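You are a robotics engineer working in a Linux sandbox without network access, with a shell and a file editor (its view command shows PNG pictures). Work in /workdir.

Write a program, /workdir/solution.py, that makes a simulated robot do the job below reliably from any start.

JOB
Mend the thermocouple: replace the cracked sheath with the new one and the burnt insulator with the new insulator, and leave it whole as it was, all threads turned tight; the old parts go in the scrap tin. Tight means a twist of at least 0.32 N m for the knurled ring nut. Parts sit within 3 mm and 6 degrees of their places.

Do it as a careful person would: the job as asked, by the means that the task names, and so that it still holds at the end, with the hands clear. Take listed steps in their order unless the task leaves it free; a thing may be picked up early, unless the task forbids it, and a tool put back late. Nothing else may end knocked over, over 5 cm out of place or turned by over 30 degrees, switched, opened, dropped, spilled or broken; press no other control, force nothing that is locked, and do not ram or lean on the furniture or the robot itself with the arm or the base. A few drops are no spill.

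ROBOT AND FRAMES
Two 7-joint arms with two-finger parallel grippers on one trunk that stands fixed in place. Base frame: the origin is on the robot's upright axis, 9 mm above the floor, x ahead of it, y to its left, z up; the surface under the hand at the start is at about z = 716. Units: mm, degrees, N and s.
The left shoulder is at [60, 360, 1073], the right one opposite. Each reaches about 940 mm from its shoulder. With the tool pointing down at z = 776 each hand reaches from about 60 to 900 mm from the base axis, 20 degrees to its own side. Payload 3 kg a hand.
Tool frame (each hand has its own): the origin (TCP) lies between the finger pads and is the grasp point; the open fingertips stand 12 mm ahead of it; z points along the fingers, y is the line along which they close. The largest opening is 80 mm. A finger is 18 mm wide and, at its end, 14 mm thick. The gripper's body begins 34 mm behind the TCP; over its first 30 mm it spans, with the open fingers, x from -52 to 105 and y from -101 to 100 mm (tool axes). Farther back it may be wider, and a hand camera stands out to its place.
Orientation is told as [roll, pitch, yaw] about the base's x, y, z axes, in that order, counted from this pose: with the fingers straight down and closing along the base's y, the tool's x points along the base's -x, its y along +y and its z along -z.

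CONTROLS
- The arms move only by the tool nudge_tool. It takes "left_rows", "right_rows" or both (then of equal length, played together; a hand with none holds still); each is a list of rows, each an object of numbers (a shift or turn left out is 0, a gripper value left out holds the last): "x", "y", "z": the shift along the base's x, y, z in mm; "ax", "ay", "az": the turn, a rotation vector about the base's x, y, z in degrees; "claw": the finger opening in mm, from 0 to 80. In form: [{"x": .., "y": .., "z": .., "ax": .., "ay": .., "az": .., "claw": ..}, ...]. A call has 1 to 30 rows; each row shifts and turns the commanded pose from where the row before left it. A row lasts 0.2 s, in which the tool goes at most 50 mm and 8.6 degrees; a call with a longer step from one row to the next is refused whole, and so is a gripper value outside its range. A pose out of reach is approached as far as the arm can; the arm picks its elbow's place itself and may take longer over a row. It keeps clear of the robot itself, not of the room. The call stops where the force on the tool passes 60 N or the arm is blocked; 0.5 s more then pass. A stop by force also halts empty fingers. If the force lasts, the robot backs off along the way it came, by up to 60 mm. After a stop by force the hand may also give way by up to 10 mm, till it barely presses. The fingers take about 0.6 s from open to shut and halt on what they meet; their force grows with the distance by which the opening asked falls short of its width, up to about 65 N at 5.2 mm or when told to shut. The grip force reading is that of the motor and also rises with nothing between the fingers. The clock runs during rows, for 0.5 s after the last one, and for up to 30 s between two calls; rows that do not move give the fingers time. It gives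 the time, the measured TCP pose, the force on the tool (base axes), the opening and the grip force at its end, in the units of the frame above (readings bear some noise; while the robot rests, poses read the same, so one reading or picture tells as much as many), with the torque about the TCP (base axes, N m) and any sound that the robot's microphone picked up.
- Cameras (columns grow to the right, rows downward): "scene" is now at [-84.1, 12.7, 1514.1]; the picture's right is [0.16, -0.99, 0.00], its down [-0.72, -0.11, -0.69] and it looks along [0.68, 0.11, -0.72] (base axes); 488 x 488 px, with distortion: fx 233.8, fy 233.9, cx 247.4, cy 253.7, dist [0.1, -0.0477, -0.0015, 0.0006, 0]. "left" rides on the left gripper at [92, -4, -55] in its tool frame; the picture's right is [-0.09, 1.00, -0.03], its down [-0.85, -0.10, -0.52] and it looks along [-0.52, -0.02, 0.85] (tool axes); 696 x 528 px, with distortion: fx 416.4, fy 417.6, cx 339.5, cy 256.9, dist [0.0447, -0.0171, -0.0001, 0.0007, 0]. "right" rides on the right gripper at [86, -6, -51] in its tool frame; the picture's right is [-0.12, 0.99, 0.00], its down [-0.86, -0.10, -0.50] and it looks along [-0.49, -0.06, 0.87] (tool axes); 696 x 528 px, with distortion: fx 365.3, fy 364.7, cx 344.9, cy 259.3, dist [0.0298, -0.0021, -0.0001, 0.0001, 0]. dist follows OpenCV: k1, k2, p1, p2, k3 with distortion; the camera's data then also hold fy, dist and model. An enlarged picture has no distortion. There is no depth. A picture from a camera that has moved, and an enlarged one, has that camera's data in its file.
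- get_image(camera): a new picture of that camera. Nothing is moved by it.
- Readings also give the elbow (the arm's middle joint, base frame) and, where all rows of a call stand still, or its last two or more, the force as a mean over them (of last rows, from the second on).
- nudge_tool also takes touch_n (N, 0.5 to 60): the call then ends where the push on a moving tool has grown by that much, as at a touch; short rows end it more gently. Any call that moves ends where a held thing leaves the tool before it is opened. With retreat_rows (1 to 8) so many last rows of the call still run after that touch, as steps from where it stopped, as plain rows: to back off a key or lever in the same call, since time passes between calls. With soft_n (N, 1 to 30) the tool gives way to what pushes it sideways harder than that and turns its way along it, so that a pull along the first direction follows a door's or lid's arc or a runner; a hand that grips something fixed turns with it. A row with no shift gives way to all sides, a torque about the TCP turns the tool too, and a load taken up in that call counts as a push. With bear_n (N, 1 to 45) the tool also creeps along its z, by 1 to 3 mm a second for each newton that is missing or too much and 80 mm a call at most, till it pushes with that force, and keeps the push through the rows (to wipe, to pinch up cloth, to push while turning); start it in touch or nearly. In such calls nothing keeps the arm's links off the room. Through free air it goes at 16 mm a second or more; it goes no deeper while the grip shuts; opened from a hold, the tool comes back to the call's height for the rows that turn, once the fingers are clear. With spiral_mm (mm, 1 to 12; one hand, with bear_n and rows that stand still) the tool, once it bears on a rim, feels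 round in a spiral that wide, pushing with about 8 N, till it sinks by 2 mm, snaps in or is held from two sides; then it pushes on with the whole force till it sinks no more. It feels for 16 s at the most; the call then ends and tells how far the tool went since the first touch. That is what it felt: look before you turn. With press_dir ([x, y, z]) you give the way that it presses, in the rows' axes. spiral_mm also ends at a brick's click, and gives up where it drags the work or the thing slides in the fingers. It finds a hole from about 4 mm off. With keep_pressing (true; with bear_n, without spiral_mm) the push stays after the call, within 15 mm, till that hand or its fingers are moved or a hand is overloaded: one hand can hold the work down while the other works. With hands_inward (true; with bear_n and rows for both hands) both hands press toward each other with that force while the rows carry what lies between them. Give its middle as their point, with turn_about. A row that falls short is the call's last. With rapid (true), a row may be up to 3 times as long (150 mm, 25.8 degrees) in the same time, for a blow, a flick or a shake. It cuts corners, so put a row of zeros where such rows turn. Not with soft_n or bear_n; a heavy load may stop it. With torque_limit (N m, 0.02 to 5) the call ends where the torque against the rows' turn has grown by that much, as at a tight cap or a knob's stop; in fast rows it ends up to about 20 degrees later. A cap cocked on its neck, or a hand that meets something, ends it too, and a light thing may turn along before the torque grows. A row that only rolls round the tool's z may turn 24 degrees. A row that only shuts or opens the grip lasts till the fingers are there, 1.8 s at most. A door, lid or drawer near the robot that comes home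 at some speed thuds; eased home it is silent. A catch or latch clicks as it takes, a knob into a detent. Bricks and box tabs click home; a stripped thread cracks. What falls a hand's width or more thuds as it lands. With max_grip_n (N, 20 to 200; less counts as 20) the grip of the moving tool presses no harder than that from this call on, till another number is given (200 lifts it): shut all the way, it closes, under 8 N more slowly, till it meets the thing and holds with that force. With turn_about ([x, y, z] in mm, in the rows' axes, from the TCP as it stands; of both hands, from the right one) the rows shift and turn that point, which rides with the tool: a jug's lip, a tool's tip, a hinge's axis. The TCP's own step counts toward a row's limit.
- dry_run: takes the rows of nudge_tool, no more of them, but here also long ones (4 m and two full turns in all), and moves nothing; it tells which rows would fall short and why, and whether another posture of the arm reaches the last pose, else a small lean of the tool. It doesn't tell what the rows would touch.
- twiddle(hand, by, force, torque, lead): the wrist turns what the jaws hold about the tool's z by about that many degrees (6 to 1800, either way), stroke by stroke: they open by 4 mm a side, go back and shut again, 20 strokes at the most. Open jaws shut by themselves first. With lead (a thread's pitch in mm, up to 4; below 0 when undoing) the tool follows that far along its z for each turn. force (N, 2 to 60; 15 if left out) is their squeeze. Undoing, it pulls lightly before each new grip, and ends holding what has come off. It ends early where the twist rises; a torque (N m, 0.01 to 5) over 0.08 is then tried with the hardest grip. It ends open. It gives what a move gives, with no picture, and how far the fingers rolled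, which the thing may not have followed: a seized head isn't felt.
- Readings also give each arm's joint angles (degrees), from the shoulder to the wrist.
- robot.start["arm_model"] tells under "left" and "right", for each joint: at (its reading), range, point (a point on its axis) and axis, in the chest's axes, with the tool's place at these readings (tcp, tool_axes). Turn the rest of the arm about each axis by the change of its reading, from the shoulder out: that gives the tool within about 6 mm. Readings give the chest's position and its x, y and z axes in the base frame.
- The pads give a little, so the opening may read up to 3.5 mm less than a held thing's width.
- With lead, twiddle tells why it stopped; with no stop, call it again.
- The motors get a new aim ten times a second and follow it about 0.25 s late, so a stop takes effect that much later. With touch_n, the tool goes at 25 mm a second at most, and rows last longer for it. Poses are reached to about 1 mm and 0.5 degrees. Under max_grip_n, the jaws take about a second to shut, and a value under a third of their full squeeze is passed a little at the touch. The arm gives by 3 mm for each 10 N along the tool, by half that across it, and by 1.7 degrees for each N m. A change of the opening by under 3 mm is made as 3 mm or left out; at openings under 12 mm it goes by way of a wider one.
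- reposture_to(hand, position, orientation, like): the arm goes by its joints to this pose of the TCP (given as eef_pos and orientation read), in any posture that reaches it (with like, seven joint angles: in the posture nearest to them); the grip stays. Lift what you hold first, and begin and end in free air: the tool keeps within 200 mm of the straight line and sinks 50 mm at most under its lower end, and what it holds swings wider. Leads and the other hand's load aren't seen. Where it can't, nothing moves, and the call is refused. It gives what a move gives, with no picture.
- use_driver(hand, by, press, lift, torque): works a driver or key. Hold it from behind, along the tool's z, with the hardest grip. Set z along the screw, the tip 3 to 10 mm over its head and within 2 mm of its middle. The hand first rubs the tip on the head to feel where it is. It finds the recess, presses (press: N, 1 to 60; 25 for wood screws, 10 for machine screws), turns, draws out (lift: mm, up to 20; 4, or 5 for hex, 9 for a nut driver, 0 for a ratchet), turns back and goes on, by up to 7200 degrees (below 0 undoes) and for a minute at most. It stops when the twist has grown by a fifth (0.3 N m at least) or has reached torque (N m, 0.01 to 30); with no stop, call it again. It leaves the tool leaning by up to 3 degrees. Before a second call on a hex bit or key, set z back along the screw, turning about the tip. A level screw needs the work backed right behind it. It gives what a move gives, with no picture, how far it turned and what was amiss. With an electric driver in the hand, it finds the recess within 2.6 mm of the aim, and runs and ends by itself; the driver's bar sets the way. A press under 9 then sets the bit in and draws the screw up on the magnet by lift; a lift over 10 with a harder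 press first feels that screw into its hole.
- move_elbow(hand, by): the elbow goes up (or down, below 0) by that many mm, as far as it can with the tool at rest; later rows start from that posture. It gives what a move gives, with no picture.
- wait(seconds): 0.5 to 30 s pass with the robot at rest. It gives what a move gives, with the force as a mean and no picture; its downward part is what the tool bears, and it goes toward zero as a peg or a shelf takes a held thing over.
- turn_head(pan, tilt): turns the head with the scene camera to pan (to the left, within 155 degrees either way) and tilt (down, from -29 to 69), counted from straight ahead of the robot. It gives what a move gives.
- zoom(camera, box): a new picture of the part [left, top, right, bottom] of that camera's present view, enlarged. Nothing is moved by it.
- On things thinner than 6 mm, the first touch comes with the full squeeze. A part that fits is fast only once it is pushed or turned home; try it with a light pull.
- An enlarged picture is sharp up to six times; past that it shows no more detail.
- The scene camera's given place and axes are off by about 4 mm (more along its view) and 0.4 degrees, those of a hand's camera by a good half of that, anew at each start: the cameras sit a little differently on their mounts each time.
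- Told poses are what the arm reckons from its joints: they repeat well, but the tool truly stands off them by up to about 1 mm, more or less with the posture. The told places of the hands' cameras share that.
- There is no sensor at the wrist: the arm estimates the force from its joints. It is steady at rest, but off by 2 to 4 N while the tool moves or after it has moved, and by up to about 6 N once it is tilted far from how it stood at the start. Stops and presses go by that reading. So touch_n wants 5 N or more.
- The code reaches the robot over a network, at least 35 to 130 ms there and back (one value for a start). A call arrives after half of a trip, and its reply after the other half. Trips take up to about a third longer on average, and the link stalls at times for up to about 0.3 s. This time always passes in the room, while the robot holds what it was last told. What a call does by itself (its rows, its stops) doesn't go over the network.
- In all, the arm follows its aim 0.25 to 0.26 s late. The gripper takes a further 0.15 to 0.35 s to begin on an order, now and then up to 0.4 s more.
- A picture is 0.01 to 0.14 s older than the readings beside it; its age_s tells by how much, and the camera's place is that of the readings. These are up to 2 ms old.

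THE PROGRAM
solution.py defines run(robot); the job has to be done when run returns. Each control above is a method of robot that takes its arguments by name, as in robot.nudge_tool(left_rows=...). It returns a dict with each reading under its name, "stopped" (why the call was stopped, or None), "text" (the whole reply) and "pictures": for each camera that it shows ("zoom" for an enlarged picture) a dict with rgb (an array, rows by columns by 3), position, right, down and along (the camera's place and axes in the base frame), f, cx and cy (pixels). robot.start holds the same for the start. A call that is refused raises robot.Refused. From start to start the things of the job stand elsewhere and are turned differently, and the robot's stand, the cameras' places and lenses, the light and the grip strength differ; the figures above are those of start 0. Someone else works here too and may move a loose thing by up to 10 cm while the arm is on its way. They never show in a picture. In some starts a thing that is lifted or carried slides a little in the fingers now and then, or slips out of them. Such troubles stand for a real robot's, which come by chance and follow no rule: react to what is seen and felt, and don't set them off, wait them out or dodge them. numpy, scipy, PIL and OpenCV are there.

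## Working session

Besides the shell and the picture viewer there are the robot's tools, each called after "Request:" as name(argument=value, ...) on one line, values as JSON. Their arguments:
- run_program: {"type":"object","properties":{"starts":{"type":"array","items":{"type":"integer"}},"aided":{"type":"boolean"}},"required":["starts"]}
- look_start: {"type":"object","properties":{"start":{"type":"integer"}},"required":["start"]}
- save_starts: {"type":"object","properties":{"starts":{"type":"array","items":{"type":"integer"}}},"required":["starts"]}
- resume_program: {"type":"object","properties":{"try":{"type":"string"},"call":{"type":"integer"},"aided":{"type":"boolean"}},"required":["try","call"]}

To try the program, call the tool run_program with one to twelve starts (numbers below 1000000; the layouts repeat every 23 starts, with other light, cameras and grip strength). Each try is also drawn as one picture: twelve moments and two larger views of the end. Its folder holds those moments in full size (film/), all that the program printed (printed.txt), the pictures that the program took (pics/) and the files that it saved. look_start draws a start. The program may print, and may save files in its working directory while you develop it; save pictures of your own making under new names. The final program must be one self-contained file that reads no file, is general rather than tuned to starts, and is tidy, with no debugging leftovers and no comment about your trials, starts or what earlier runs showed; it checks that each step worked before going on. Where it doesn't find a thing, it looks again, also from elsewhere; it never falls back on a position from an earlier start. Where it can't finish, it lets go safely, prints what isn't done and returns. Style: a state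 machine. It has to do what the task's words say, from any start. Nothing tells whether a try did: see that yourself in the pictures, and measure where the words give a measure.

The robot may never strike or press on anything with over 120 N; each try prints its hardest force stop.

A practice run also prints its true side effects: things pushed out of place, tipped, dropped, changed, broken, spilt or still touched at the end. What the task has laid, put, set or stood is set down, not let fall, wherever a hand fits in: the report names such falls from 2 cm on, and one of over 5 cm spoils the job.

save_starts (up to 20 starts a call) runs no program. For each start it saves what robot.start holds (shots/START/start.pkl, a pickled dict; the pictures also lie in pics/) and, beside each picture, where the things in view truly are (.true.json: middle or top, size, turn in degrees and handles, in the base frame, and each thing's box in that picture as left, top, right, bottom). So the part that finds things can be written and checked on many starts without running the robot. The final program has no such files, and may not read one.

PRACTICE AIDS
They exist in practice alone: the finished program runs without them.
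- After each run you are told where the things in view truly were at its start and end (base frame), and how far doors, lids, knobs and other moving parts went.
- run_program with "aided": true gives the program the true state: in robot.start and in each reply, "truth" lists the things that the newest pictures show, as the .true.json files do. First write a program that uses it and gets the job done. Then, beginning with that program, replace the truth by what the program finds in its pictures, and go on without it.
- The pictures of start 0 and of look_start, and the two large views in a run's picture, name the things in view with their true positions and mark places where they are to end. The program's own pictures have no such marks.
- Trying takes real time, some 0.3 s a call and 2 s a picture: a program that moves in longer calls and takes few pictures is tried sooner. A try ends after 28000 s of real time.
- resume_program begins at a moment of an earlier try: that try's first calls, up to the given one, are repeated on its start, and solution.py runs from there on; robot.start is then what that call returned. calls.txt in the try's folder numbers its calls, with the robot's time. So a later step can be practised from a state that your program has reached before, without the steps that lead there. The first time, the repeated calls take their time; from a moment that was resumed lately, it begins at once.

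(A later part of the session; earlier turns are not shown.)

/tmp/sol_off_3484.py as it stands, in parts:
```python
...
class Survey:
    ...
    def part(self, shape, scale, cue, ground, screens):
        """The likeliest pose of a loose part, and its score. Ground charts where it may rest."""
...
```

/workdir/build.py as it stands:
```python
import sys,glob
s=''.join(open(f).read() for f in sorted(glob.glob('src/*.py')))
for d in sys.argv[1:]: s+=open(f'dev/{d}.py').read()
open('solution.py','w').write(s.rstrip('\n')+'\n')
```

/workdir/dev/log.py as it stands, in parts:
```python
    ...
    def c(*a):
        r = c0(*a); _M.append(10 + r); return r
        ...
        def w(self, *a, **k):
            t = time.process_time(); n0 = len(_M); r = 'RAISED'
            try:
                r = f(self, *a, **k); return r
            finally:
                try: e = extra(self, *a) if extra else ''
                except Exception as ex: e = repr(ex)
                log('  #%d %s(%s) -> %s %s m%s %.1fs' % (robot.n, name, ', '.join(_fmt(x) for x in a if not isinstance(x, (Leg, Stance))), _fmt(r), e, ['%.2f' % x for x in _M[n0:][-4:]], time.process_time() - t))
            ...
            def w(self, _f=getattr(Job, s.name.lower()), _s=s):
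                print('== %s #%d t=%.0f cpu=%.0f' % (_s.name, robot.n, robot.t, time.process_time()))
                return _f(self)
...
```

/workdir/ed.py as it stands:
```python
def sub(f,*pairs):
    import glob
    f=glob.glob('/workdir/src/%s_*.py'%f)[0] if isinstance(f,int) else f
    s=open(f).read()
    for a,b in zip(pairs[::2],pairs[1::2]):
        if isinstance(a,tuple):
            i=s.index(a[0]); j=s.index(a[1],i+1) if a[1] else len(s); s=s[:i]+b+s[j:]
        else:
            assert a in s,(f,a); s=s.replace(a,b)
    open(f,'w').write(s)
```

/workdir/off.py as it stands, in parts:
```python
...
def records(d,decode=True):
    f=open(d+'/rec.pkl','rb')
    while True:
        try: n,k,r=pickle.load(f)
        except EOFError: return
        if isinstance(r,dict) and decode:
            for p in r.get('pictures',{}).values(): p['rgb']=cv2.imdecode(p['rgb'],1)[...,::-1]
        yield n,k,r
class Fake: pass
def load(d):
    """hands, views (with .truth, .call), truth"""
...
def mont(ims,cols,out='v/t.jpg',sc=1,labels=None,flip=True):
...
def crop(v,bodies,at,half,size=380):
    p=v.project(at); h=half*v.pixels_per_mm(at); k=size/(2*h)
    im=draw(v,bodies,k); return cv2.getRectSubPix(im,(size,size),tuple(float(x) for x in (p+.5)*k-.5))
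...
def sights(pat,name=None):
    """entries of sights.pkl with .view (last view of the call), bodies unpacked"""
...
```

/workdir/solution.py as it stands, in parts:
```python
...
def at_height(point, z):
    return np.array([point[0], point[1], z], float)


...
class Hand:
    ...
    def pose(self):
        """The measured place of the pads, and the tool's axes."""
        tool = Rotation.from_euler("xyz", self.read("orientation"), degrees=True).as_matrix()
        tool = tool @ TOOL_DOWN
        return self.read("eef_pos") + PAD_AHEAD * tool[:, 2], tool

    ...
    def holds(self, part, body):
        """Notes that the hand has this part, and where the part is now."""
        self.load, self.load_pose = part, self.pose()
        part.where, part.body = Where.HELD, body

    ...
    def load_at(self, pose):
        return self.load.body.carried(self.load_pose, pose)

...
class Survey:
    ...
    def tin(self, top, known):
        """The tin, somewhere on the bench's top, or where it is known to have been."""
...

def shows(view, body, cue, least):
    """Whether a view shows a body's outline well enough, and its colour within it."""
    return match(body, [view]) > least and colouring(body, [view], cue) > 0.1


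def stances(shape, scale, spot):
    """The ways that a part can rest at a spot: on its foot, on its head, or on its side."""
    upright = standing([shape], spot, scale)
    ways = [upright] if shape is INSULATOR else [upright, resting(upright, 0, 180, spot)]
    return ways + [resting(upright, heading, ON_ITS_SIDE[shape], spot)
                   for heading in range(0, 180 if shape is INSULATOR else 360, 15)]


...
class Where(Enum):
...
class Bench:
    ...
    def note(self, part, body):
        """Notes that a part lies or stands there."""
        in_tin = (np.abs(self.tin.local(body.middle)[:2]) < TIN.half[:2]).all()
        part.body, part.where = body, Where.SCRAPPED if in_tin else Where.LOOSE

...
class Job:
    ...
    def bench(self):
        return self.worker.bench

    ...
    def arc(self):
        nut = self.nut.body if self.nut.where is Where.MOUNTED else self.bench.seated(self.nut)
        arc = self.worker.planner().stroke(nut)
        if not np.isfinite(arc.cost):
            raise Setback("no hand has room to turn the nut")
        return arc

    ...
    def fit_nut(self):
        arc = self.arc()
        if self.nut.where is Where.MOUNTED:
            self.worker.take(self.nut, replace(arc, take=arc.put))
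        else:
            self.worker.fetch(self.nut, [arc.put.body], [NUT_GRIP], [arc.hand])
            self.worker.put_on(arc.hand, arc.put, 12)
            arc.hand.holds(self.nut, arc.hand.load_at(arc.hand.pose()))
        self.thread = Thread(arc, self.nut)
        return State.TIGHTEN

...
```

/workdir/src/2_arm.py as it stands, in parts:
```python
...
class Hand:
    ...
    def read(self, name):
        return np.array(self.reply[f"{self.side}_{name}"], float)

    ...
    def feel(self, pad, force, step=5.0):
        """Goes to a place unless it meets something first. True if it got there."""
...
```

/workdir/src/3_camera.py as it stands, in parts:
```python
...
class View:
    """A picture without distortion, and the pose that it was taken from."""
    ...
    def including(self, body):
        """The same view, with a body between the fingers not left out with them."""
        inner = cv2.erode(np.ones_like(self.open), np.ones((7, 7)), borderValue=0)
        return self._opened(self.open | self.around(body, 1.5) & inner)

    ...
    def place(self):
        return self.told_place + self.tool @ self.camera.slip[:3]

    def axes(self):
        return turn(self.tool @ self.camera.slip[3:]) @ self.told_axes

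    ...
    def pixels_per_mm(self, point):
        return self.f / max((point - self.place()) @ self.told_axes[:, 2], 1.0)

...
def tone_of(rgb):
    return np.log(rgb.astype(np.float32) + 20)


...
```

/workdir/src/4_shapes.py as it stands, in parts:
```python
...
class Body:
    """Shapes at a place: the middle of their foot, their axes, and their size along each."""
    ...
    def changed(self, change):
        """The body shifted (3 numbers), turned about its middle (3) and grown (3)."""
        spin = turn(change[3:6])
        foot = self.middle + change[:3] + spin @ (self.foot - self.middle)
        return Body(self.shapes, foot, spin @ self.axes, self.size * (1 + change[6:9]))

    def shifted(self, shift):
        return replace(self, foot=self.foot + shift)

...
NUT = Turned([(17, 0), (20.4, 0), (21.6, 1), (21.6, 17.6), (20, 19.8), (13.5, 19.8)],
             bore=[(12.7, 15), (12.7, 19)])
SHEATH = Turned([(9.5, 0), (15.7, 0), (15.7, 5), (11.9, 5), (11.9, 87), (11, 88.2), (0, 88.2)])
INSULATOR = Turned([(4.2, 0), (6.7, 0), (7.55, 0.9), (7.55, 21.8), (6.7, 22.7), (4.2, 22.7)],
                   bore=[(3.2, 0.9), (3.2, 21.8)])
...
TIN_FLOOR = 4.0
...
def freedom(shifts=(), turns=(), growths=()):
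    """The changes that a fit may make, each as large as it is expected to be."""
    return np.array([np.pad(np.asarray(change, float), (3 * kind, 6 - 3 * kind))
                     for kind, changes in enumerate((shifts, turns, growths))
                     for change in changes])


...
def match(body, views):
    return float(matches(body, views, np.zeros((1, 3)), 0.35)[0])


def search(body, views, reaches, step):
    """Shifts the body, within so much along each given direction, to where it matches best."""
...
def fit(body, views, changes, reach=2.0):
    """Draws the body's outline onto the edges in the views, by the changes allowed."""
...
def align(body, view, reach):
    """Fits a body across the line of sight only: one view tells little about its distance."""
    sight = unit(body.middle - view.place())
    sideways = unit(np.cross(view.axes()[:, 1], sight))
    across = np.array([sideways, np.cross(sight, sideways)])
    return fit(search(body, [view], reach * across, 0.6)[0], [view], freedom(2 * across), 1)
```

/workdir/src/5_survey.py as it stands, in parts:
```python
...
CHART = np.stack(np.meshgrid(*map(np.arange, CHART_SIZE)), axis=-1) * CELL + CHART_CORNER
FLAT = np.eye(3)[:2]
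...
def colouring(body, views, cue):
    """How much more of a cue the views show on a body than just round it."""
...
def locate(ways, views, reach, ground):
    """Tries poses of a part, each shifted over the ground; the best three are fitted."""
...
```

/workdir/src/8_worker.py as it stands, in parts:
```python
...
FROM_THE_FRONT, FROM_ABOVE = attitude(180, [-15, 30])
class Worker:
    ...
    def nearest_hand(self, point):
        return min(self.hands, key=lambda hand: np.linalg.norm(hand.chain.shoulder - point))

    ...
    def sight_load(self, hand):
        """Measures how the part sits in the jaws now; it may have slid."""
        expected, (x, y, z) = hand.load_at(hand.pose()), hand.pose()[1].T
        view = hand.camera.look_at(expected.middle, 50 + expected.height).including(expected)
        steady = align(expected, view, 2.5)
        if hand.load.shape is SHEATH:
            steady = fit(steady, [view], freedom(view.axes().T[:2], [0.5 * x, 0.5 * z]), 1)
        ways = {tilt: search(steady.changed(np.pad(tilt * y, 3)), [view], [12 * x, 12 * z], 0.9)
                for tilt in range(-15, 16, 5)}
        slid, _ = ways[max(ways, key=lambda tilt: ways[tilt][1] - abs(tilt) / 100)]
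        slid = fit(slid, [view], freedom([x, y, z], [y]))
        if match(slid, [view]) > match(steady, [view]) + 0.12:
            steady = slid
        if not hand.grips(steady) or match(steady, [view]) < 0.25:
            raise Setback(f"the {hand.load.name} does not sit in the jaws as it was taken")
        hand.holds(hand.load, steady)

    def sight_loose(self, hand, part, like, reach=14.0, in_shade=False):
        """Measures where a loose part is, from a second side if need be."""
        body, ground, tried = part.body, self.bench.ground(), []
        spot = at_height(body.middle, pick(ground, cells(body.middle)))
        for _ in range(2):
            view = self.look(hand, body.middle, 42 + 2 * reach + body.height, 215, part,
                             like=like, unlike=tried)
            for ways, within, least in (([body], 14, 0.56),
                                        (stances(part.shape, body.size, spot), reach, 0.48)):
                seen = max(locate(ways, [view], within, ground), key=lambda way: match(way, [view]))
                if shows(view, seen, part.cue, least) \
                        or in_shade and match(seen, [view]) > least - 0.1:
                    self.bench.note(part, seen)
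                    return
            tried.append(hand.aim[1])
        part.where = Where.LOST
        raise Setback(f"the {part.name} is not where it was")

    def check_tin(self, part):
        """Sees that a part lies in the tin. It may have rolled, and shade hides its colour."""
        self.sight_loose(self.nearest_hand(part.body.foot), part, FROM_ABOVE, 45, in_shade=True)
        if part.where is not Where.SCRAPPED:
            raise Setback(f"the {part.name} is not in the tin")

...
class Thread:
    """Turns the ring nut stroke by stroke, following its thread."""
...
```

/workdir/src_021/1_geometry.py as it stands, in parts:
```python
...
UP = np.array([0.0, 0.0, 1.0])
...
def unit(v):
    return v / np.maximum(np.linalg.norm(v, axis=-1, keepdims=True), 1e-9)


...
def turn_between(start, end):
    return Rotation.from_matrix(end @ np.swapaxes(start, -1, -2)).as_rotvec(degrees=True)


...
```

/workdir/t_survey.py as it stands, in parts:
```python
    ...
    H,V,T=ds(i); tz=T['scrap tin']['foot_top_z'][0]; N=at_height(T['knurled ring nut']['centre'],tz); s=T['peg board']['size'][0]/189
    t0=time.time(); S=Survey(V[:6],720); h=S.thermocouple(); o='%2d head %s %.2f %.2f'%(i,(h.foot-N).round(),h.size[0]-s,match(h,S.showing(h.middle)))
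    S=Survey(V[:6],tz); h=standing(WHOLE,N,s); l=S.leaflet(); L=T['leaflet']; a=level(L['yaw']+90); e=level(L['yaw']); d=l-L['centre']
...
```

View /workdir/v/t.jpg

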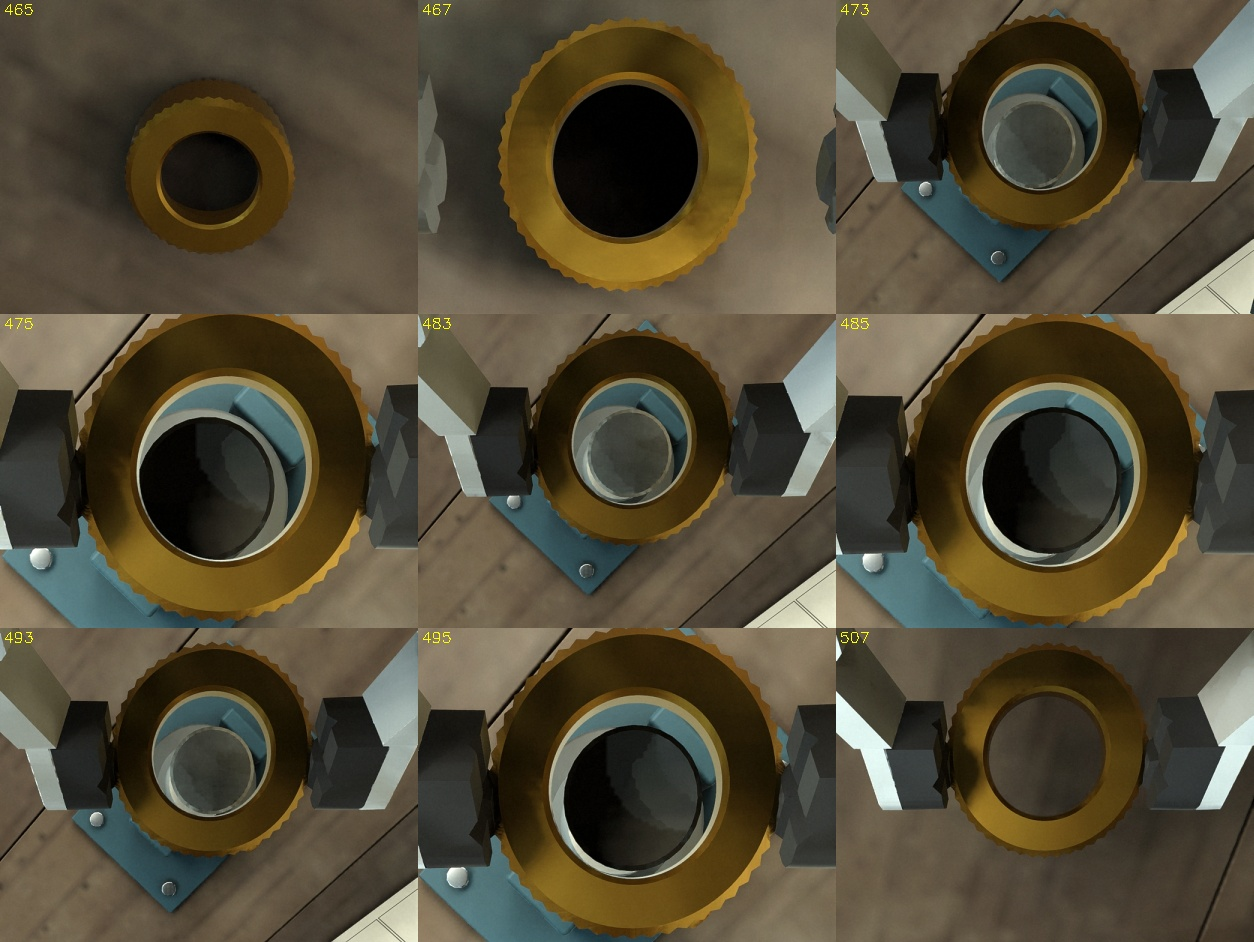

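```bash
cd /workdir && cat par py; cat t_load.py; ls runs | sed 's/_start.*//' | uniq -c
```

```text
#!/bin/bash
export OMP_NUM_THREADS=1; ./py $1 0 > /tmp/o0 & ./py $1 1 >/tmp/o1; wait; sort -n -s /tmp/o0 /tmp/o1
#!/bin/bash
PYTHONPATH=$PYTHONPATH:/workdir exec python "$@"
from off import *
for o in sights(sys.argv[1],'sight_load'):
    t=true_at(o,o.before.middle)
    nm={NUT:'nut',SHEATH:'sheath',INSULATOR:'ins'}[o.before.shapes[0]]
    tl=o.view.tool
    tr=[x for x in o.truth if 'centre' in x and np.allclose(x['centre'],t)]
    print(o.run,o.call,nm,'true-before',t-o.before.middle,'true-after',t-o.after.middle,'tilt %.1f %.1f'%(o.before.tilt,o.after.tilt), tr and {k:v for k,v in tr[0].items() if k not in('name','centre','box','turn')})
      1 002
      1 004
      1 005
      1 007
      1 008
      1 009
      1 010
      1 011
      1 012
      1 013
     12 014
     11 015
      4 016
      8 017
      8 018
     10 019
      6 020
     10 021
     10 022
      7 023
     10 024
```

```bash
cd /workdir && cat > t_slide.py <<'E'
from off import *
import re
par=int(sys.argv[1])
runs=sorted(d.split('/')[-1] for p in ('018*','019*','021*','024*') for d in glob.glob('runs/'+p))[par::2]
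out=[]
for run in runs:
  L=open('runs/%s/log.txt'%run).read().split('\n')
  for o in sights(run,'sight_load'):
    exp=o.before; x,y,z=o.view.tool.T; view=o.view.including(exp)
    nm={NUT:'nut',SHEATH:'sheath',INSULATOR:'ins'}[exp.shapes[0]]
    i=[k for k,l in enumerate(L) if l.startswith('  #%d sight_load'%o.call)]
    nxt=''
    for l in L[i[0]+1:i[0]+5] if i else []:
        m=re.search(r'thread_on\(\w+\) -> (\S+)',l) or re.search(r'dz (\S+)',l)
        if m: nxt=('on ' if 'thread_on' in l else 'dz ')+m.group(1); break
    v=copy.copy(view); v.camera=Fake(); v.camera.slip=view.camera.slip; v.tone=None
    out.append((o.run,o.call,nm,(exp.foot,exp.axes,exp.size),dict(v.__dict__,camera=view.camera.slip),nxt))
pickle.dump(out,open('/tmp/loads%d.pkl'%par,'wb'))
print(len(out))
E
time ./par t_slide.py; ls -la /tmp/loads*.pkl
```

```text
155
164
-rw-r--r-- 1 agent agent 239392147 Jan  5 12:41 /tmp/loads0.pkl
-rw-r--r-- 1 agent agent 226254779 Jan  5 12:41 /tmp/loads1.pkl
real	0m5.964s
user	0m8.763s
sys	0m2.321s
```

```bash
cd /workdir && cat > t_slide2.py <<'E'
from off import *
par=int(sys.argv[1])
for run,call,nm,b,vd,nxt in pickle.load(open('/tmp/loads%d.pkl'%par,'rb')):
    view=View.__new__(View); view.__dict__.update(vd); c=Fake(); c.slip=vd['camera']; view.camera=c; view.tone=tone_of(view.rgb)
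    shape={'nut':NUT,'sheath':SHEATH,'ins':INSULATOR}[nm]; expected=Body((shape,),*b); x,y,z=view.tool.T
    t0=time.time()
    steady = align(expected, view, 2.5)
    if shape is SHEATH:
        steady = fit(steady, [view], freedom(view.axes().T[:2], [0.5 * x, 0.5 * z]), 1)
    ways = {tilt: search(steady.changed(np.pad(tilt * y, 3)), [view], [12 * x, 12 * z], 0.9) for tilt in range(-15, 16, 5)}
    slid, _ = ways[max(ways, key=lambda tilt: ways[tilt][1] - abs(tilt) / 100)]
    old = fit(slid, [view], freedom([x, y, z], [y]))
    t1=time.time()
    away=unit(np.cross(y,np.cross(expected.middle-view.place(),y))); across=np.cross(y,away)
    ways=[]
    for tilt,sunk in itertools.product(range(-15,16,5),range(-4,17,4)):
        way,score=search(expected.changed(np.r_[sunk*away,tilt*y,0,0,0]),[view],[14*across,1.8*y],0.9)
        ways.append((score-abs(tilt)/100,way))
    new=max(ways,key=lambda w:w[0])[1]
    new=fit(new,[view],freedom([x,y,z],[y]))
    def d(b): return '%.2f d%s t%5.1f'%(match(b,[view]),np.round(b.middle-expected.middle,1),turn_between(expected.axes,b.axes)@y)
    ms=match(steady,[view])
    print('%.2f'%(match(new,[view])-ms),run,call,nm,'st %.2f'%ms,'| old',d(old),'| new',d(new),nxt,'%.2f %.2f'%(t1-t0,time.time()-t1))
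E
time ./par t_slide2.py > /tmp/sl.txt; tail -42 /tmp/sl.txt; echo; awk '$6<0.42' /tmp/sl.txt
```

```text
0.10 018/12 255 nut st 0.72 | old 0.42 d[-0.3  0.2 -8. ] t -0.7 | new 0.82 d[0.1 0.6 1.6] t  0.3 dz 0.8 0.13 0.16
0.10 021/48 313 nut st 0.72 | old 0.66 d[ 0.4 -0.1 -4.6] t  1.0 | new 0.82 d[ 0.4  0.2 -1.1] t  1.5 on 5.01 0.14 0.12
0.11 019/11 256 nut st 0.68 | old 0.58 d[-0.6  0.5 -8.1] t  0.2 | new 0.79 d[-0.  -0.8 -2.9] t  0.9 dz -0.2 0.14 0.17
0.11 024/141 361 nut st 0.61 | old 0.72 d[-0.2 -0.  -2.4] t  0.6 | new 0.72 d[-0.3  0.  -2.6] t  0.4 on 3.43 0.13 0.15
0.12 018/8 334 nut st 0.58 | old 0.42 d[-0.2 -2.6 -9.9] t  0.1 | new 0.71 d[-0.5 -1.3 -2. ] t  0.7 dz -1.5 0.13 0.12
0.12 019/16 154 nut st 0.64 | old 0.76 d[-0.7  0.  -1.2] t  0.4 | new 0.76 d[-0.7  0.  -1.2] t  0.4 dz -0.1 0.13 0.15
0.12 021/11 255 nut st 0.67 | old 0.43 d[ 0.3 -1.9  4.9] t  0.8 | new 0.79 d[ 0.2 -1.  -2.7] t  1.1 dz 0.2 0.14 0.16
0.12 019/21 202 nut st 0.64 | old 0.43 d[-0.   0.4  6.3] t  0.7 | new 0.76 d[ 0.2 -0.7 -1.5] t  1.0 dz -0.1 0.14 0.16
0.12 021/65 239 nut st 0.64 | old 0.31 d[-0.   0.3  9.9] t  0.6 | new 0.75 d[ 0.2 -0.8 -1.4] t  0.3 dz 0.7 0.15 0.17
0.13 018/12 271 sheath st 0.61 | old 0.26 d[ 0.1 10.2  4.9] t -0.0 | new 0.74 d[-0.2  2.2  0.5] t -0.5 dz 1.4 0.12 0.12
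0.13 019/19 247 nut st 0.66 | old 0.41 d[-0.7  2.   5.8] t  0.7 | new 0.79 d[-0.4  0.7 -1.8] t -0.3 dz -0.2 0.15 0.14
0.13 021/48 207 nut st 0.65 | old 0.56 d[-0.1  0.2  4.5] t -0.1 | new 0.78 d[ 0.5  0.4 -2.1] t  0.9 dz -1.4 0.15 0.14
0.13 021/53 202 sheath st 0.49 | old 0.59 d[ 0.3 -1.8  0.7] t  1.5 | new 0.62 d[ 0.2 -1.9  0.4] t  2.0 dz -3.2 0.11 0.12
0.13 024/110 558 nut st 0.65 | old 0.78 d[ 2.2 -2.9 -2. ] t  1.0 | new 0.78 d[ 2.3 -2.9 -2.1] t  1.2 on 7.03 0.14 0.14
0.14 019/20 335 nut st 0.62 | old 0.54 d[-0.4  1.1 -8.2] t -0.6 | new 0.76 d[ 0.2  0.2 -2.4] t -0.2 dz 0.1 0.13 0.15
0.14 018/6 303 sheath st 0.56 | old 0.52 d[  3.7 -11.8  -0.5] t  1.1 | new 0.70 d[ 1.3 -3.9 -0.9] t -0.2 dz 1.2 0.11 0.11
0.14 018/9 248 nut st 0.58 | old 0.61 d[ 0.2  1.4 -6.1] t  0.1 | new 0.72 d[ 0.3  1.2 -2.2] t -0.1 dz 0.1 0.12 0.12
0.15 019/18 277 sheath st 0.54 | old 0.63 d[ 2.1 -5.2  1.1] t  0.7 | new 0.69 d[ 1.6 -3.2  0.6] t -0.2 dz 0.5 0.11 0.14
0.16 021/59 271 sheath st 0.64 | old 0.80 d[-2.2 -0.4  1.7] t -0.4 | new 0.80 d[-2.1 -0.5  1.6] t -0.3 dz -2.2 0.12 0.12
0.16 024/108 169 nut st 0.63 | old 0.45 d[-0.2 -0.9 -9.3] t  0.1 | new 0.79 d[-0.7  0.1 -1.6] t  0.2 dz -0.2 0.13 0.16
0.16 024/120 137 nut st 0.64 | old 0.38 d[ 1.3 -1.6  8.1] t  0.9 | new 0.79 d[ 1.4 -2.1 -2.8] t  1.1 dz -0.1 0.14 0.18
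0.16 018/3 190 nut st 0.64 | old 0.78 d[-0.5  1.  -1.7] t  1.2 | new 0.80 d[-0.5  1.2 -1.8] t  0.4 dz 2.9 0.12 0.14
0.16 021/61 222 nut st 0.60 | old 0.59 d[-0.8 -0.1  0.5] t  0.6 | new 0.76 d[-0.9  0.8 -2.4] t  0.6 dz -1.0 0.14 0.15
0.17 021/53 185 nut st 0.57 | old 0.74 d[-2.2 -0.7 -2.7] t  0.8 | new 0.74 d[-2.2 -0.8 -2.9] t  0.5 dz -0.8 0.14 0.15
0.18 019/11 334 sheath st 0.40 | old 0.27 d[-7.7 -2.9  7.2] t  0.1 | new 0.58 d[ 0.7  0.7 -2.3] t  0.8 on -1.90 0.12 0.14
0.18 024/113 202 nut st 0.56 | old 0.74 d[ 0.2 -0.8 -2.9] t  1.0 | new 0.74 d[ 0.2 -0.8 -2.8] t  1.1 dz -0.0 0.14 0.17
0.19 024/120 152 sheath st 0.36 | old 0.25 d[-0.7  7.4  9.3] t  0.4 | new 0.55 d[0.8 0.6 7.2] t -0.2 dz -6.6 0.12 0.14
0.19 024/112 375 sheath st 0.58 | old 0.77 d[-2.9 -0.5  0.7] t -0.2 | new 0.77 d[-2.9 -0.5  0.7] t -0.2 dz -0.6 0.12 0.12
0.20 018/5 171 nut st 0.55 | old 0.42 d[-1.  -0.2  3.9] t -0.3 | new 0.75 d[-1.3 -1.3 -3.5] t -0.4 dz -13.7 0.13 0.15
0.20 018/5 178 nut st 0.56 | old 0.37 d[0.6 0.2 4.3] t  0.7 | new 0.76 d[ 0.6 -0.9 -3.7] t -0.2 dz -14.1 0.13 0.15
0.20 019/20 479 nut st 0.56 | old 0.76 d[-1.5  1.5 -2.4] t  1.8 | new 0.76 d[-1.5  1.5 -2.3] t  2.2 on 2.85 0.14 0.15
0.21 018/5 185 nut st 0.54 | old 0.33 d[0.3 1.3 8.5] t  0.4 | new 0.75 d[-0.5 -0.6 -3.9] t -3.7 dz 5.4 0.13 0.15
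0.21 019/15 205 nut st 0.58 | old 0.57 d[-0.4  4.5 -8.4] t -0.2 | new 0.79 d[-0.2  2.9 -3.8] t  1.1 dz -1.6 0.13 0.14
0.22 021/53 297 sheath st 0.34 | old 0.55 d[ 0.3 -0.8 -2.1] t  0.3 | new 0.56 d[ 0.4 -0.9 -2.2] t  0.4 on -1.18 0.12 0.14
0.23 024/141 193 nut st 0.51 | old 0.73 d[-0.7  0.4 -4.7] t  0.5 | new 0.73 d[-0.6  0.4 -4.6] t  0.7 dz -1.2 0.14 0.17
0.24 024/95 190 nut st 0.54 | old 0.63 d[-0.8 -1.3 -2.6] t  1.4 | new 0.78 d[-0.8 -1.9 -4.6] t  0.2 dz -0.5 0.15 0.13
0.25 019/17 271 nut st 0.54 | old 0.30 d[-1.3  0.8 11. ] t  0.2 | new 0.79 d[ 0.2  0.5 -4.4] t  0.7 dz -0.4 0.13 0.16
0.31 021/45 192 nut st 0.41 | old 0.25 d[-0.4  0.5  8.2] t  0.1 | new 0.72 d[-0.4  0.4 -7.3] t  0.1 dz 2.7 0.14 0.16
0.44 024/110 493 nut st 0.33 | old 0.31 d[0.2 0.6 2. ] t  0.6 | new 0.77 d[  1.5   0.3 -11. ] t  0.3 on 18.04 0.13 0.15
0.45 024/110 473 nut st 0.32 | old 0.28 d[-1.2 -0.9 13.9] t  0.5 | new 0.78 d[  0.9  -0.6 -10.5] t  0.4 on 16.94 0.13 0.15
0.45 024/110 483 nut st 0.34 | old 0.38 d[ 0.1  0.5 -1.4] t  0.2 | new 0.79 d[  1.8   0.7 -10.5] t  0.1 on 17.28 0.13 0.15
0.46 024/110 507 nut st 0.29 | old 0.27 d[ 2.5 -0.2 11.5] t  0.1 | new 0.76 d[  1.1  -0.8 -11.7] t  0.4 dz -8.7 0.14 0.15

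-0.03 024/108 238 ins st 0.39 | old 0.43 d[ 1.4  0.1 -2.5] t -0.1 | new 0.37 d[ 0.7 -0.4 -6.3] t  0.5 on 0.06 0.13 0.13
0.00 024/118 236 ins st 0.35 | old 0.24 d[ 9.1  1.3 -4.1] t  1.2 | new 0.35 d[-0.1 -0.7 -0. ] t  0.9 dz 1.4 0.12 0.14
0.01 019/11 375 nut st 0.10 | old 0.08 d[-0.7  0.  11. ] t  0.3 | new 0.11 d[-1.6 -0.5  4.4] t -0.0 dz 25.0 0.13 0.16
0.01 024/95 320 ins st 0.41 | old 0.38 d[ 2.4  0.4 -0.6] t  1.6 | new 0.42 d[-4.  -0.7 -8.1] t -1.7 on -0.79 0.13 0.14
0.02 019/11 359 nut st 0.08 | old 0.06 d[-1.9  0.3 -7.2] t -0.3 | new 0.10 d[-1.6 -0.4  4.7] t -0.3 dz 25.0 0.13 0.18
0.02 019/11 363 nut st 0.08 | old 0.03 d[ -3.3  -0.1 -13.4] t  0.0 | new 0.10 d[-1.7 -0.3  3.8] t  0.2 dz 25.0 0.13 0.17
0.02 019/11 371 nut st 0.10 | old 0.10 d[-0.9  0.6  4.4] t  0.1 | new 0.11 d[-1.4 -0.3  4.1] t -0.1 dz 25.0 0.14 0.15
0.02 019/11 379 nut st 0.09 | old 0.06 d[-1.8  0.6 -6.7] t  0.1 | new 0.11 d[-1.3 -0.4  4.4] t -0.3 dz 25.0 0.12 0.16
0.02 019/11 383 nut st 0.09 | old 0.03 d[ 1.1  0.4 13.7] t  0.0 | new 0.11 d[-1.5 -0.5  4.2] t  0.1 dz 25.0 0.13 0.16
0.02 019/11 387 nut st 0.09 | old 0.04 d[ 0.5  0.6 12.7] t  0.1 | new 0.11 d[-1.6 -0.3  4.2] t  0.0 dz 25.0 0.13 0.16
0.02 018/3 283 ins st 0.41 | old 0.41 d[ 0.4 -1.2 -0.8] t -0.0 | new 0.43 d[-0.1 -1.3 -1.8] t  0.2 on -0.50 0.11 0.12
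0.03 018/8 419 ins st 0.39 | old 0.40 d[ 1.8  0.1 -0.3] t -0.1 | new 0.42 d[ 0.4 -0.  -3.7] t  0.7 on -0.56 0.13 0.10
0.03 019/11 367 nut st 0.09 | old 0.08 d[-1.3  0.9 10.2] t  0.0 | new 0.12 d[-1.6 -0.5  4.2] t -0.1 dz 25.0 0.13 0.17
0.03 024/112 434 ins st 0.39 | old 0.29 d[ -5.1  -2.7 -12.2] t -0.0 | new 0.42 d[-0.9 -0.1 -2. ] t  0.6 on 0.18 0.11 0.11
0.18 019/11 334 sheath st 0.40 | old 0.27 d[-7.7 -2.9  7.2] t  0.1 | new 0.58 d[ 0.7  0.7 -2.3] t  0.8 on -1.90 0.12 0.14
0.19 024/120 152 sheath st 0.36 | old 0.25 d[-0.7  7.4  9.3] t  0.4 | new 0.55 d[0.8 0.6 7.2] t -0.2 dz -6.6 0.12 0.14
0.22 021/53 297 sheath st 0.34 | old 0.55 d[ 0.3 -0.8 -2.1] t  0.3 | new 0.56 d[ 0.4 -0.9 -2.2] t  0.4 on -1.18 0.12 0.14
0.31 021/45 192 nut st 0.41 | old 0.25 d[-0.4  0.5  8.2] t  0.1 | new 0.72 d[-0.4  0.4 -7.3] t  0.1 dz 2.7 0.14 0.16
0.44 024/110 493 nut st 0.33 | old 0.31 d[0.2 0.6 2. ] t  0.6 | new 0.77 d[  1.5   0.3 -11. ] t  0.3 on 18.04 0.13 0.15
0.45 024/110 473 nut st 0.32 | old 0.28 d[-1.2 -0.9 13.9] t  0.5 | new 0.78 d[  0.9  -0.6 -10.5] t  0.4 on 16.94 0.13 0.15
0.45 024/110 483 nut st 0.34 | old 0.38 d[ 0.1  0.5 -1.4] t  0.2 | new 0.79 d[  1.8   0.7 -10.5] t  0.1 on 17.28 0.13 0.15
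0.46 024/110 507 nut st 0.29 | old 0.27 d[ 2.5 -0.2 11.5] t  0.1 | new 0.76 d[  1.1  -0.8 -11.7] t  0.4 dz -8.7 0.14 0.15
real	0m43.529s
user	1m20.335s
sys	0m2.608s
```

```bash
cd /workdir && cat > e.py <<'E'
from off import *
ims=[];lab=[]
for run,calls in (('024_start127',range(274,309)),('024_start120',list(range(450,457))+[478,498])):
    c=-1
    for n,k,r in records('runs/'+run,False):
        if not isinstance(r,dict): continue
        c+=1
        if c in calls and n=='zoom' and c not in (285,287):
            ims.append(np.clip(cv2.imdecode(r['pictures']['zoom']['rgb'],1)[...,::-1]*1.3,0,255).astype(np.uint8)); lab.append('%s %d'%(run[-3:],c))
mont(ims,4,sc=0.55,labels=lab)
E
./py e.py
```

```text
(no output)
```

View /workdir/v/t.jpg

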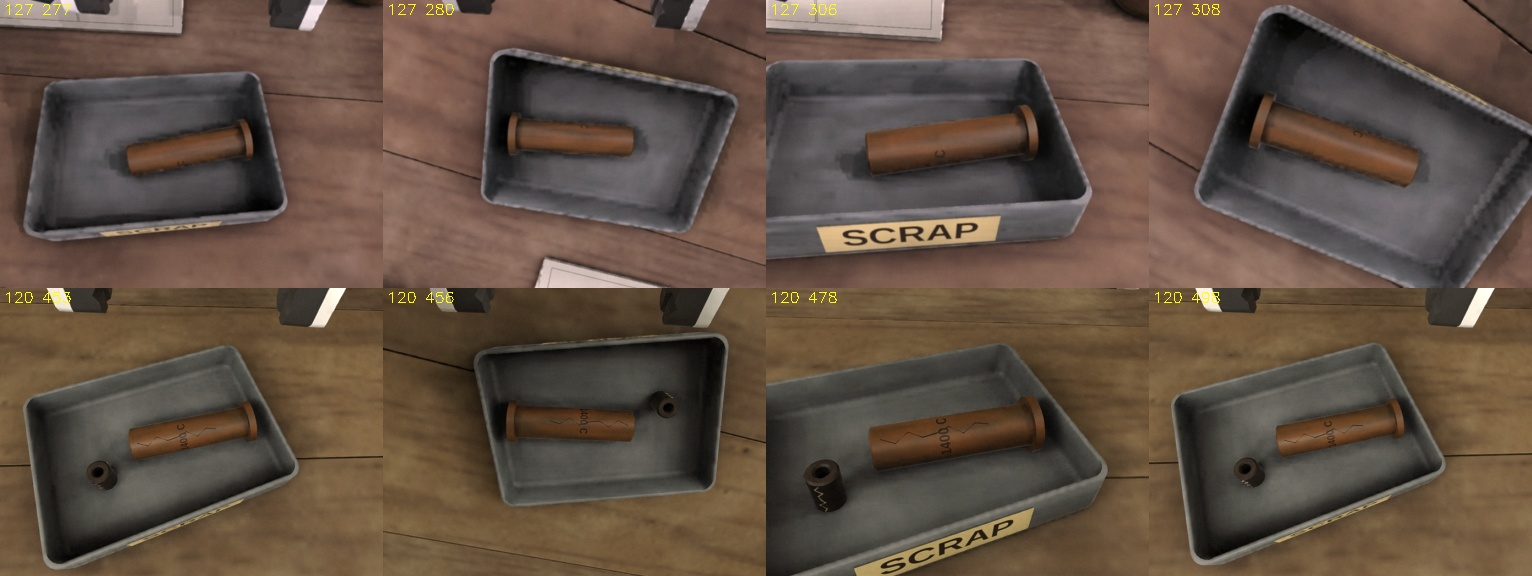

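```bash
cd /workdir && cat > e.py <<'E'
from off import *
ims=[];lab=[]
for run,call in (('024_start127',280),('024_start120',456),('024_start120',498)):
  for o in sights(run,'sight_loose'):
    if o.call!=call: continue
    b=o.part0; v=o.view
    ground=np.full(CHART.shape[:2],o.head.foot[2]+TIN_FLOOR,np.float32)
    s=max(locate([b],[v],14,ground),key=lambda w:match(w,[v]))
    s2=fit(s,[v],freedom(np.diag([3,3,8]),[6*UP]),3)
    s3=fit(search(s2,[v],4*FLAT,0.6)[0],[v],freedom(np.diag([3,3,8]),[6*UP]),1.5)
    print(run,call,'head',o.head.foot,o.head.size,b.size,'ppm',v.pixels_per_mm(b.middle),[(x.middle,round(match(x,[v]),2),round(colouring(x,[v],brown),2)) for x in(b,s,s2,s3)],o.slip)
    ims+=[crop(v,[x],b.middle,65,480) for x in (s,s3)]
mont(ims,3)
E
./py e.py
```

```text
024_start127 280 head [763.24 -86.42 730.3 ] [1.03 1.03 1.03] [1.03 1.03 1.03] ppm 2.324481708398937 [(array([ 805.99, -384.  ,  747.  ]), 0.18, np.float32(0.62)), (array([ 797.44, -386.59,  748.6 ]), 0.36, np.float32(0.77)), (array([ 797.7 , -386.56,  748.25]), 0.35, np.float32(0.78)), (array([ 800.37, -385.7 ,  749.04]), 0.44, np.float32(0.86))] [ 1.2  -1.18 -2.76  0.09  0.02  0.05]
024_start120 456 head [739.3  353.72 737.1 ] [1.05 1.05 1.05] [1.05 1.05 1.05] ppm 2.3503100082699446 [(array([712.29,  47.48, 755.24]), 0.1, np.float32(0.57)), (array([709.04,  39.46, 753.73]), 0.29, np.float32(0.75)), (array([710.82,  38.77, 748.77]), 0.36, np.float32(0.75)), (array([712.3 ,  38.05, 745.2 ]), 0.4, np.float32(0.75))] [ 0.19 -0.07 -0.22  0.    0.01  0.  ]
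024_start120 498 head [739.3  353.72 737.1 ] [1.05 1.05 1.05] [1.05 1.05 1.05] ppm 2.3491086910096857 [(array([710.4 ,  46.53, 755.09]), 0.26, np.float32(0.84)), (array([712.35,  46.25, 755.52]), 0.51, np.float32(0.87)), (array([712.34,  46.25, 755.53]), 0.51, np.float32(0.87)), (array([712.38,  46.23, 755.47]), 0.5, np.float32(0.86))] [ 0.19 -0.07 -0.22  0.    0.01  0.  ]
```

View /workdir/v/t.jpg

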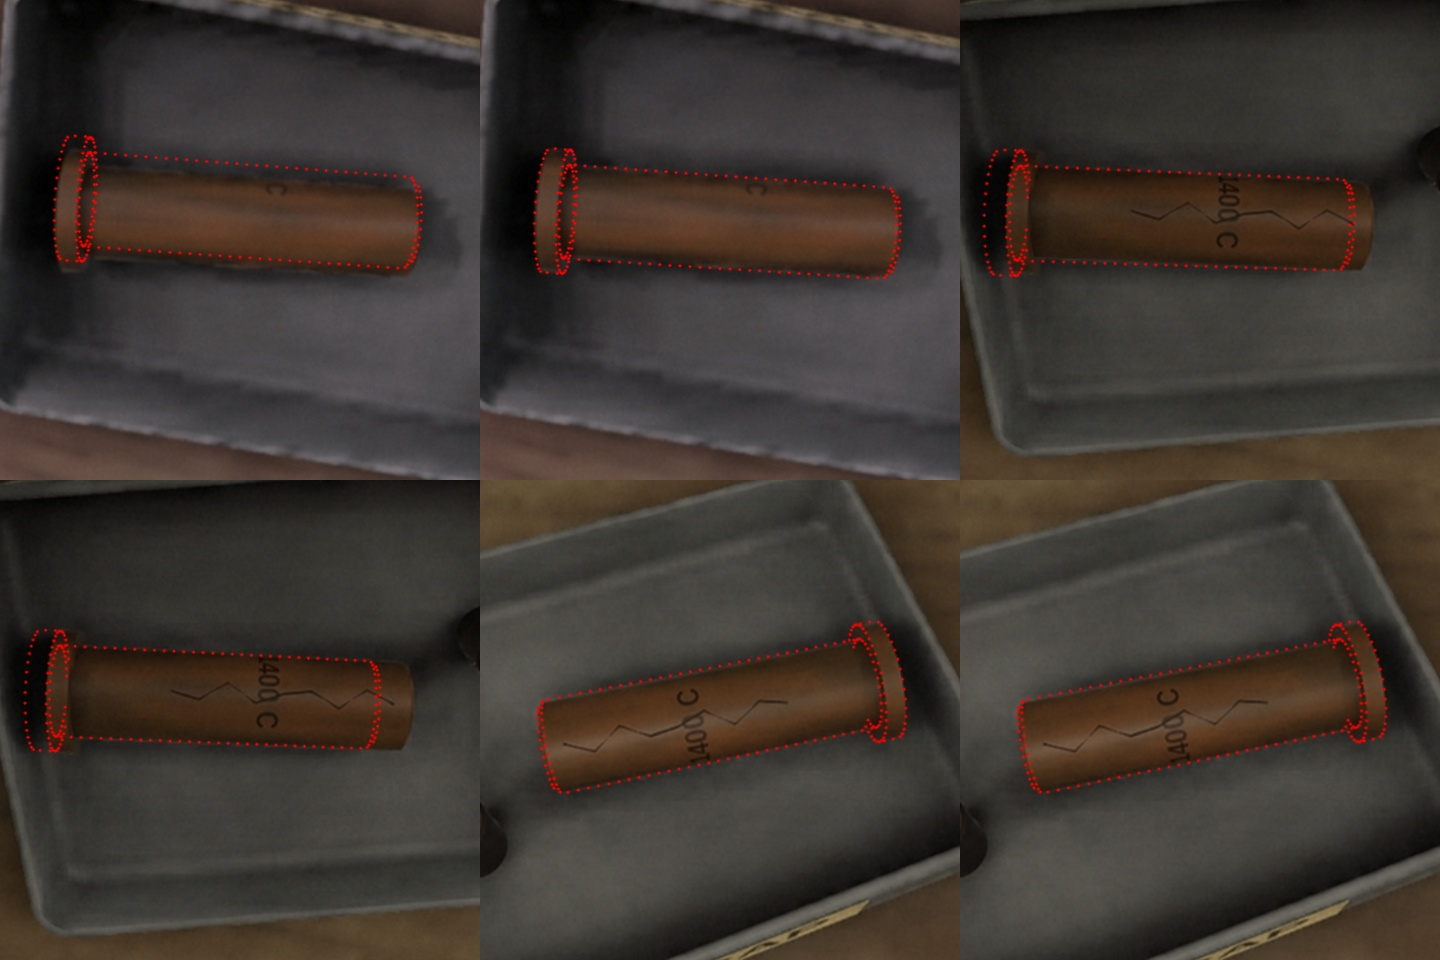

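```bash
cd /workdir && cp -r src src_024 && cat > e.py <<'E'
from ed import sub
sub(5, ('def shows(view, body, cue, least):', 'def stances('), '''def shows(view, body, cue, outline, colour=0.1):
    """Whether a view shows so much of a body's outline, and so much of its colour within it."""
    return match(body, [view]) > outline and colouring(body, [view], cue) > colour


''')
sub(8, ('        ways = {tilt: search(steady.changed', '        slid = fit(slid'), '''        across = unit(np.cross(y, expected.middle - view.place()))
        ways = {(tilt, sunk): search(expected.changed(np.pad(tilt * y, 3)).shifted(sunk * away),
                                     [view], [14 * across, 1.8 * y], 0.9)
                for away in [np.cross(across, y)]
                for tilt in range(-15, 16, 5) for sunk in range(-4, 17, 4)}
        slid, _ = ways[max(ways, key=lambda way: ways[way][1] - abs(way[0]) / 100)]
''')
sub(8, ('        across = unit(np.cross(y, expected', '        if match(slid'), '''        slid = fit(slid_between(expected, y, view), [view], freedom([x, y, z], [y]))
''')
sub(8, 'reach=14.0, in_shade=False):\n        """Measures where a loose part is, from a second side if need be."""',
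 'reach=14.0, proofs=((0.48, 0.1),)):\n        """Measures where a loose part is, from a second side if need be.\n        A proof is how much of its outline and of its colour are enough."""')
sub(8, ('            for ways, within, least in', '                    self.bench.note(part, seen)'), '''            for ways, within, more in (([body], 14, 0.08),
                                       (stances(part.shape, body.size, spot), reach, 0.0)):
                seen = max(locate(ways, [view], within, ground), key=lambda way: match(way, [view]))
                if any(shows(view, seen, part.cue, outline + more, colour)
                       for outline, colour in proofs):
''')
sub(8, ('        """Sees that a part lies in the tin.', '        if part.where is not Where.SCRAPPED'), '''        """Sees that a part lies in the tin, whose shade may hide its colour or its outline."""
        self.sight_loose(self.nearest_hand(part.body.foot), part, FROM_ABOVE, reach=45,
                         proofs=((0.38, -1.0), (0.25, 0.6)))
''')
s=open('src/4_shapes.py').read().rstrip('\n')+'''


def slid_between(body, normal, view):
    """Where a body is that may have slid and tipped between two pads with that normal."""
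    across, ways = unit(np.cross(normal, body.middle - view.place())), []
    for tilt, away in itertools.product(range(-15, 16, 5), range(-4, 17, 4)):
        way = body.changed(np.pad(tilt * normal, 3)).shifted(away * np.cross(across, normal))
        way, score = search(way, [view], [14 * across, 1.8 * normal], 0.9)
        ways.append((way, score - abs(tilt) / 100))
    return max(ways, key=lambda found: found[1])[0]
'''
open('src/4_shapes.py','w').write(s)
sub(9, '''            arc.hand.holds(self.nut, arc.hand.load_at(arc.hand.pose()))
''', '''            seen = arc.hand.load_at(arc.hand.pose())
            came_off_at = arc.put.body.foot[2] + Thread.PITCH * np.clip(self.undone / 360, 4, 8)
            arc.hand.holds(self.nut, replace(seen, foot=at_height(seen.foot, came_off_at)))
''')
E
python e.py && python build.py && awk 'length>100' solution.py; grep -n "def sight_load" -A42 src/8_worker.py
cat > e2.py <<'E'
from off import *
for run,call,nm,b,vd,nxt in pickle.load(open('/tmp/loads%s.pkl'%sys.argv[1],'rb')):
    if run not in('024/110','021/45','024/120'): continue
    view=View.__new__(View); view.__dict__.update(vd); c=Fake(); c.slip=vd['camera']; view.camera=c; view.tone=tone_of(view.rgb)
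    e=Body(({'nut':NUT,'sheath':SHEATH,'ins':INSULATOR}[nm],),*b); x,y,z=view.tool.T
    s=fit(slid_between(e,y,view),[view],freedom([x,y,z],[y])); print(run,call,nm,round(match(s,[view]),2),s.middle-e.middle,nxt)
E
./par e2.py
```

```text
96:    def sight_load(self, hand):
97-        """Measures how the part sits in the jaws now; it may have slid."""
98-        expected, (x, y, z) = hand.load_at(hand.pose()), hand.pose()[1].T
99-        view = hand.camera.look_at(expected.middle, 50 + expected.height).including(expected)
100-        steady = align(expected, view, 2.5)
101-        if hand.load.shape is SHEATH:
102-            steady = fit(steady, [view], freedom(view.axes().T[:2], [0.5 * x, 0.5 * z]), 1)
103-        slid = fit(slid_between(expected, y, view), [view], freedom([x, y, z], [y]))
104-        if match(slid, [view]) > match(steady, [view]) + 0.12:
105-            steady = slid
106-        if not hand.grips(steady) or match(steady, [view]) < 0.25:
107-            raise Setback(f"the {hand.load.name} does not sit in the jaws as it was taken")
108-        hand.holds(hand.load, steady)
109-
110-    def sight_loose(self, hand, part, like, reach=14.0, proofs=((0.48, 0.1),)):
111-        """Measures where a loose part is, from a second side if need be.
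112-        A proof is how much of its outline and of its colour are enough."""
113-        body, ground, tried = part.body, self.bench.ground(), []
114-        spot = at_height(body.middle, pick(ground, cells(body.middle)))
115-        for _ in range(2):
116-            view = self.look(hand, body.middle, 42 + 2 * reach + body.height, 215, part,
117-                             like=like, unlike=tried)
118-            for ways, within, more in (([body], 14, 0.08),
119-                                       (stances(part.shape, body.size, spot), reach, 0.0)):
120-                seen = max(locate(ways, [view], within, ground), key=lambda way: match(way, [view]))
121-                if any(shows(view, seen, part.cue, outline + more, colour)
122-                       for outline, colour in proofs):
123-                    self.bench.note(part, seen)
124-                    return
125-            tried.append(hand.aim[1])
126-        part.where = Where.LOST
127-        raise Setback(f"the {part.name} is not where it was")
128-
129-    def check_tin(self, part):
130-        """Sees that a part lies in the tin, whose shade may hide its colour or its outline."""
131-        self.sight_loose(self.nearest_hand(part.body.foot), part, FROM_ABOVE, reach=45,
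132-                         proofs=((0.38, -1.0), (0.25, 0.6)))
133-        if part.where is not Where.SCRAPPED:
134-            raise Setback(f"the {part.name} is not in the tin")
135-
136-    def find(self, part, views):
137-        """Has a close look at the places where wide views seem to show a lost part."""
138-        for body in list(self.bench.candidates(part, Survey(views, self.bench.floor)))[:2]:
021/45 192 nut 0.72 [-0.38  0.37 -7.29] dz 2.7
021/45 207 sheath 0.5 [ 1.08 -2.16 -1.47] dz -5.0
021/45 227 ins 0.53 [-0.26 -0.21 -1.62] dz -2.1
021/45 243 ins 0.56 [ 0.02  0.02 -1.9 ] dz -1.0
021/45 261 ins 0.39 [ 0.1   0.33 -6.13] on 0.53
021/45 319 ins 0.39 [ 0.01  0.68 -5.58] on 0.66
021/45 341 sheath 0.55 [-6.72  0.97 -3.03] on 1.21
021/45 363 nut 0.75 [-1.18  1.27 -0.85] on 1.46
024/120 137 nut 0.79 [ 1.43 -2.09 -2.77] dz -0.1
024/120 152 sheath 0.55 [0.78 0.58 7.21] dz -6.6
024/120 170 ins 0.59 [ 0.91  0.77 -0.94] dz -2.0
024/120 181 ins 0.57 [ 0.86  1.3  -1.25] dz -0.8
024/120 194 ins 0.65 [ 1.94 -0.61 -2.4 ] dz -0.9
024/120 212 ins 0.59 [  2.3    0.21 -11.51] on -1.01
024/120 232 ins 0.66 [ 1.34 -0.33 -3.93] on 2.55
024/120 253 ins 0.51 [-0.45  0.97 -1.53] on -0.68
024/120 274 sheath 0.73 [-0.23  3.08 -0.47] dz -2.7
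024/120 290 sheath 0.58 [-0.41  1.2   0.14] on -0.60
024/120 312 nut 0.77 [ 0.54 -1.11 -0.01] on 5.61
024/110 259 nut 0.78 [ 0.16 -0.89  0.84] dz -0.3
024/110 282 sheath 0.36 [ 0.88 -6.82 -3.19] dz 0.4
024/110 317 sheath 0.62 [0.54 0.72 0.33] dz 0.7
024/110 337 ins 0.64 [-1.08 -0.66  0.24] dz -0.6
024/110 349 ins 0.52 [-0.61  1.11 -6.93] dz -0.5
024/110 368 ins 0.65 [-0.52  0.21 -0.93] dz -1.0
024/110 388 ins 0.52 [ 0.66 -0.34 -2.68] on 1.75
024/110 409 ins 0.51 [-0.54  0.27 -1.2 ] on 0.73
024/110 430 ins 0.42 [ 0.6   1.16 -2.32] on 1.05
024/110 452 sheath 0.57 [-0.09  0.18  0.55] on 0.34
024/110 473 nut 0.78 [  0.89  -0.6  -10.52] on 16.94
024/110 483 nut 0.79 [  1.81   0.66 -10.54] on 17.28
024/110 493 nut 0.77 [  1.53   0.32 -11.02] on 18.04
024/110 507 nut 0.76 [  1.13  -0.77 -11.71] dz -8.7
024/110 558 nut 0.78 [ 2.27 -2.91 -2.07] on 7.03
```

```bash
cd /workdir && grep " ins " /tmp/sl.txt | tail -5; cat > e.py <<'E'
from ed import sub
sub(8, "hand.feel(pad - 6 * UP, 6, step=1.5)", "hand.feel(pad - 10 * UP, 6, step=1.5)")
E
python e.py && python build.py rec keep log
```

```text
0.06 018/9 339 ins st 0.51 | old 0.52 d[ 1.  -0.4 -2.2] t  0.4 | new 0.57 d[ 1.2  0.6 -6.4] t  0.8 on -0.20 0.10 0.13
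0.08 024/141 271 ins st 0.53 | old 0.60 d[-0.6 -1.  -3.4] t  0.4 | new 0.61 d[-0.8 -0.  -5.8] t  1.0 on 0.40 0.13 0.13
0.08 024/118 268 ins st 0.47 | old 0.34 d[ -6.5  -3.1 -12. ] t  0.5 | new 0.55 d[-12.1  -1.5   0.9] t -0.7 on 1.26 0.13 0.15
0.09 024/111 321 ins st 0.59 | old 0.34 d[ 0.4 -0.2  9.3] t  0.6 | new 0.68 d[ 1.  -1.2 -5.8] t -0.0 on 1.11 0.14 0.16
0.09 018/6 339 ins st 0.44 | old 0.52 d[0.5 1.3 3. ] t -0.1 | new 0.53 d[0.7 1.5 3.5] t -0.2 dz 0.5 0.11 0.12
```

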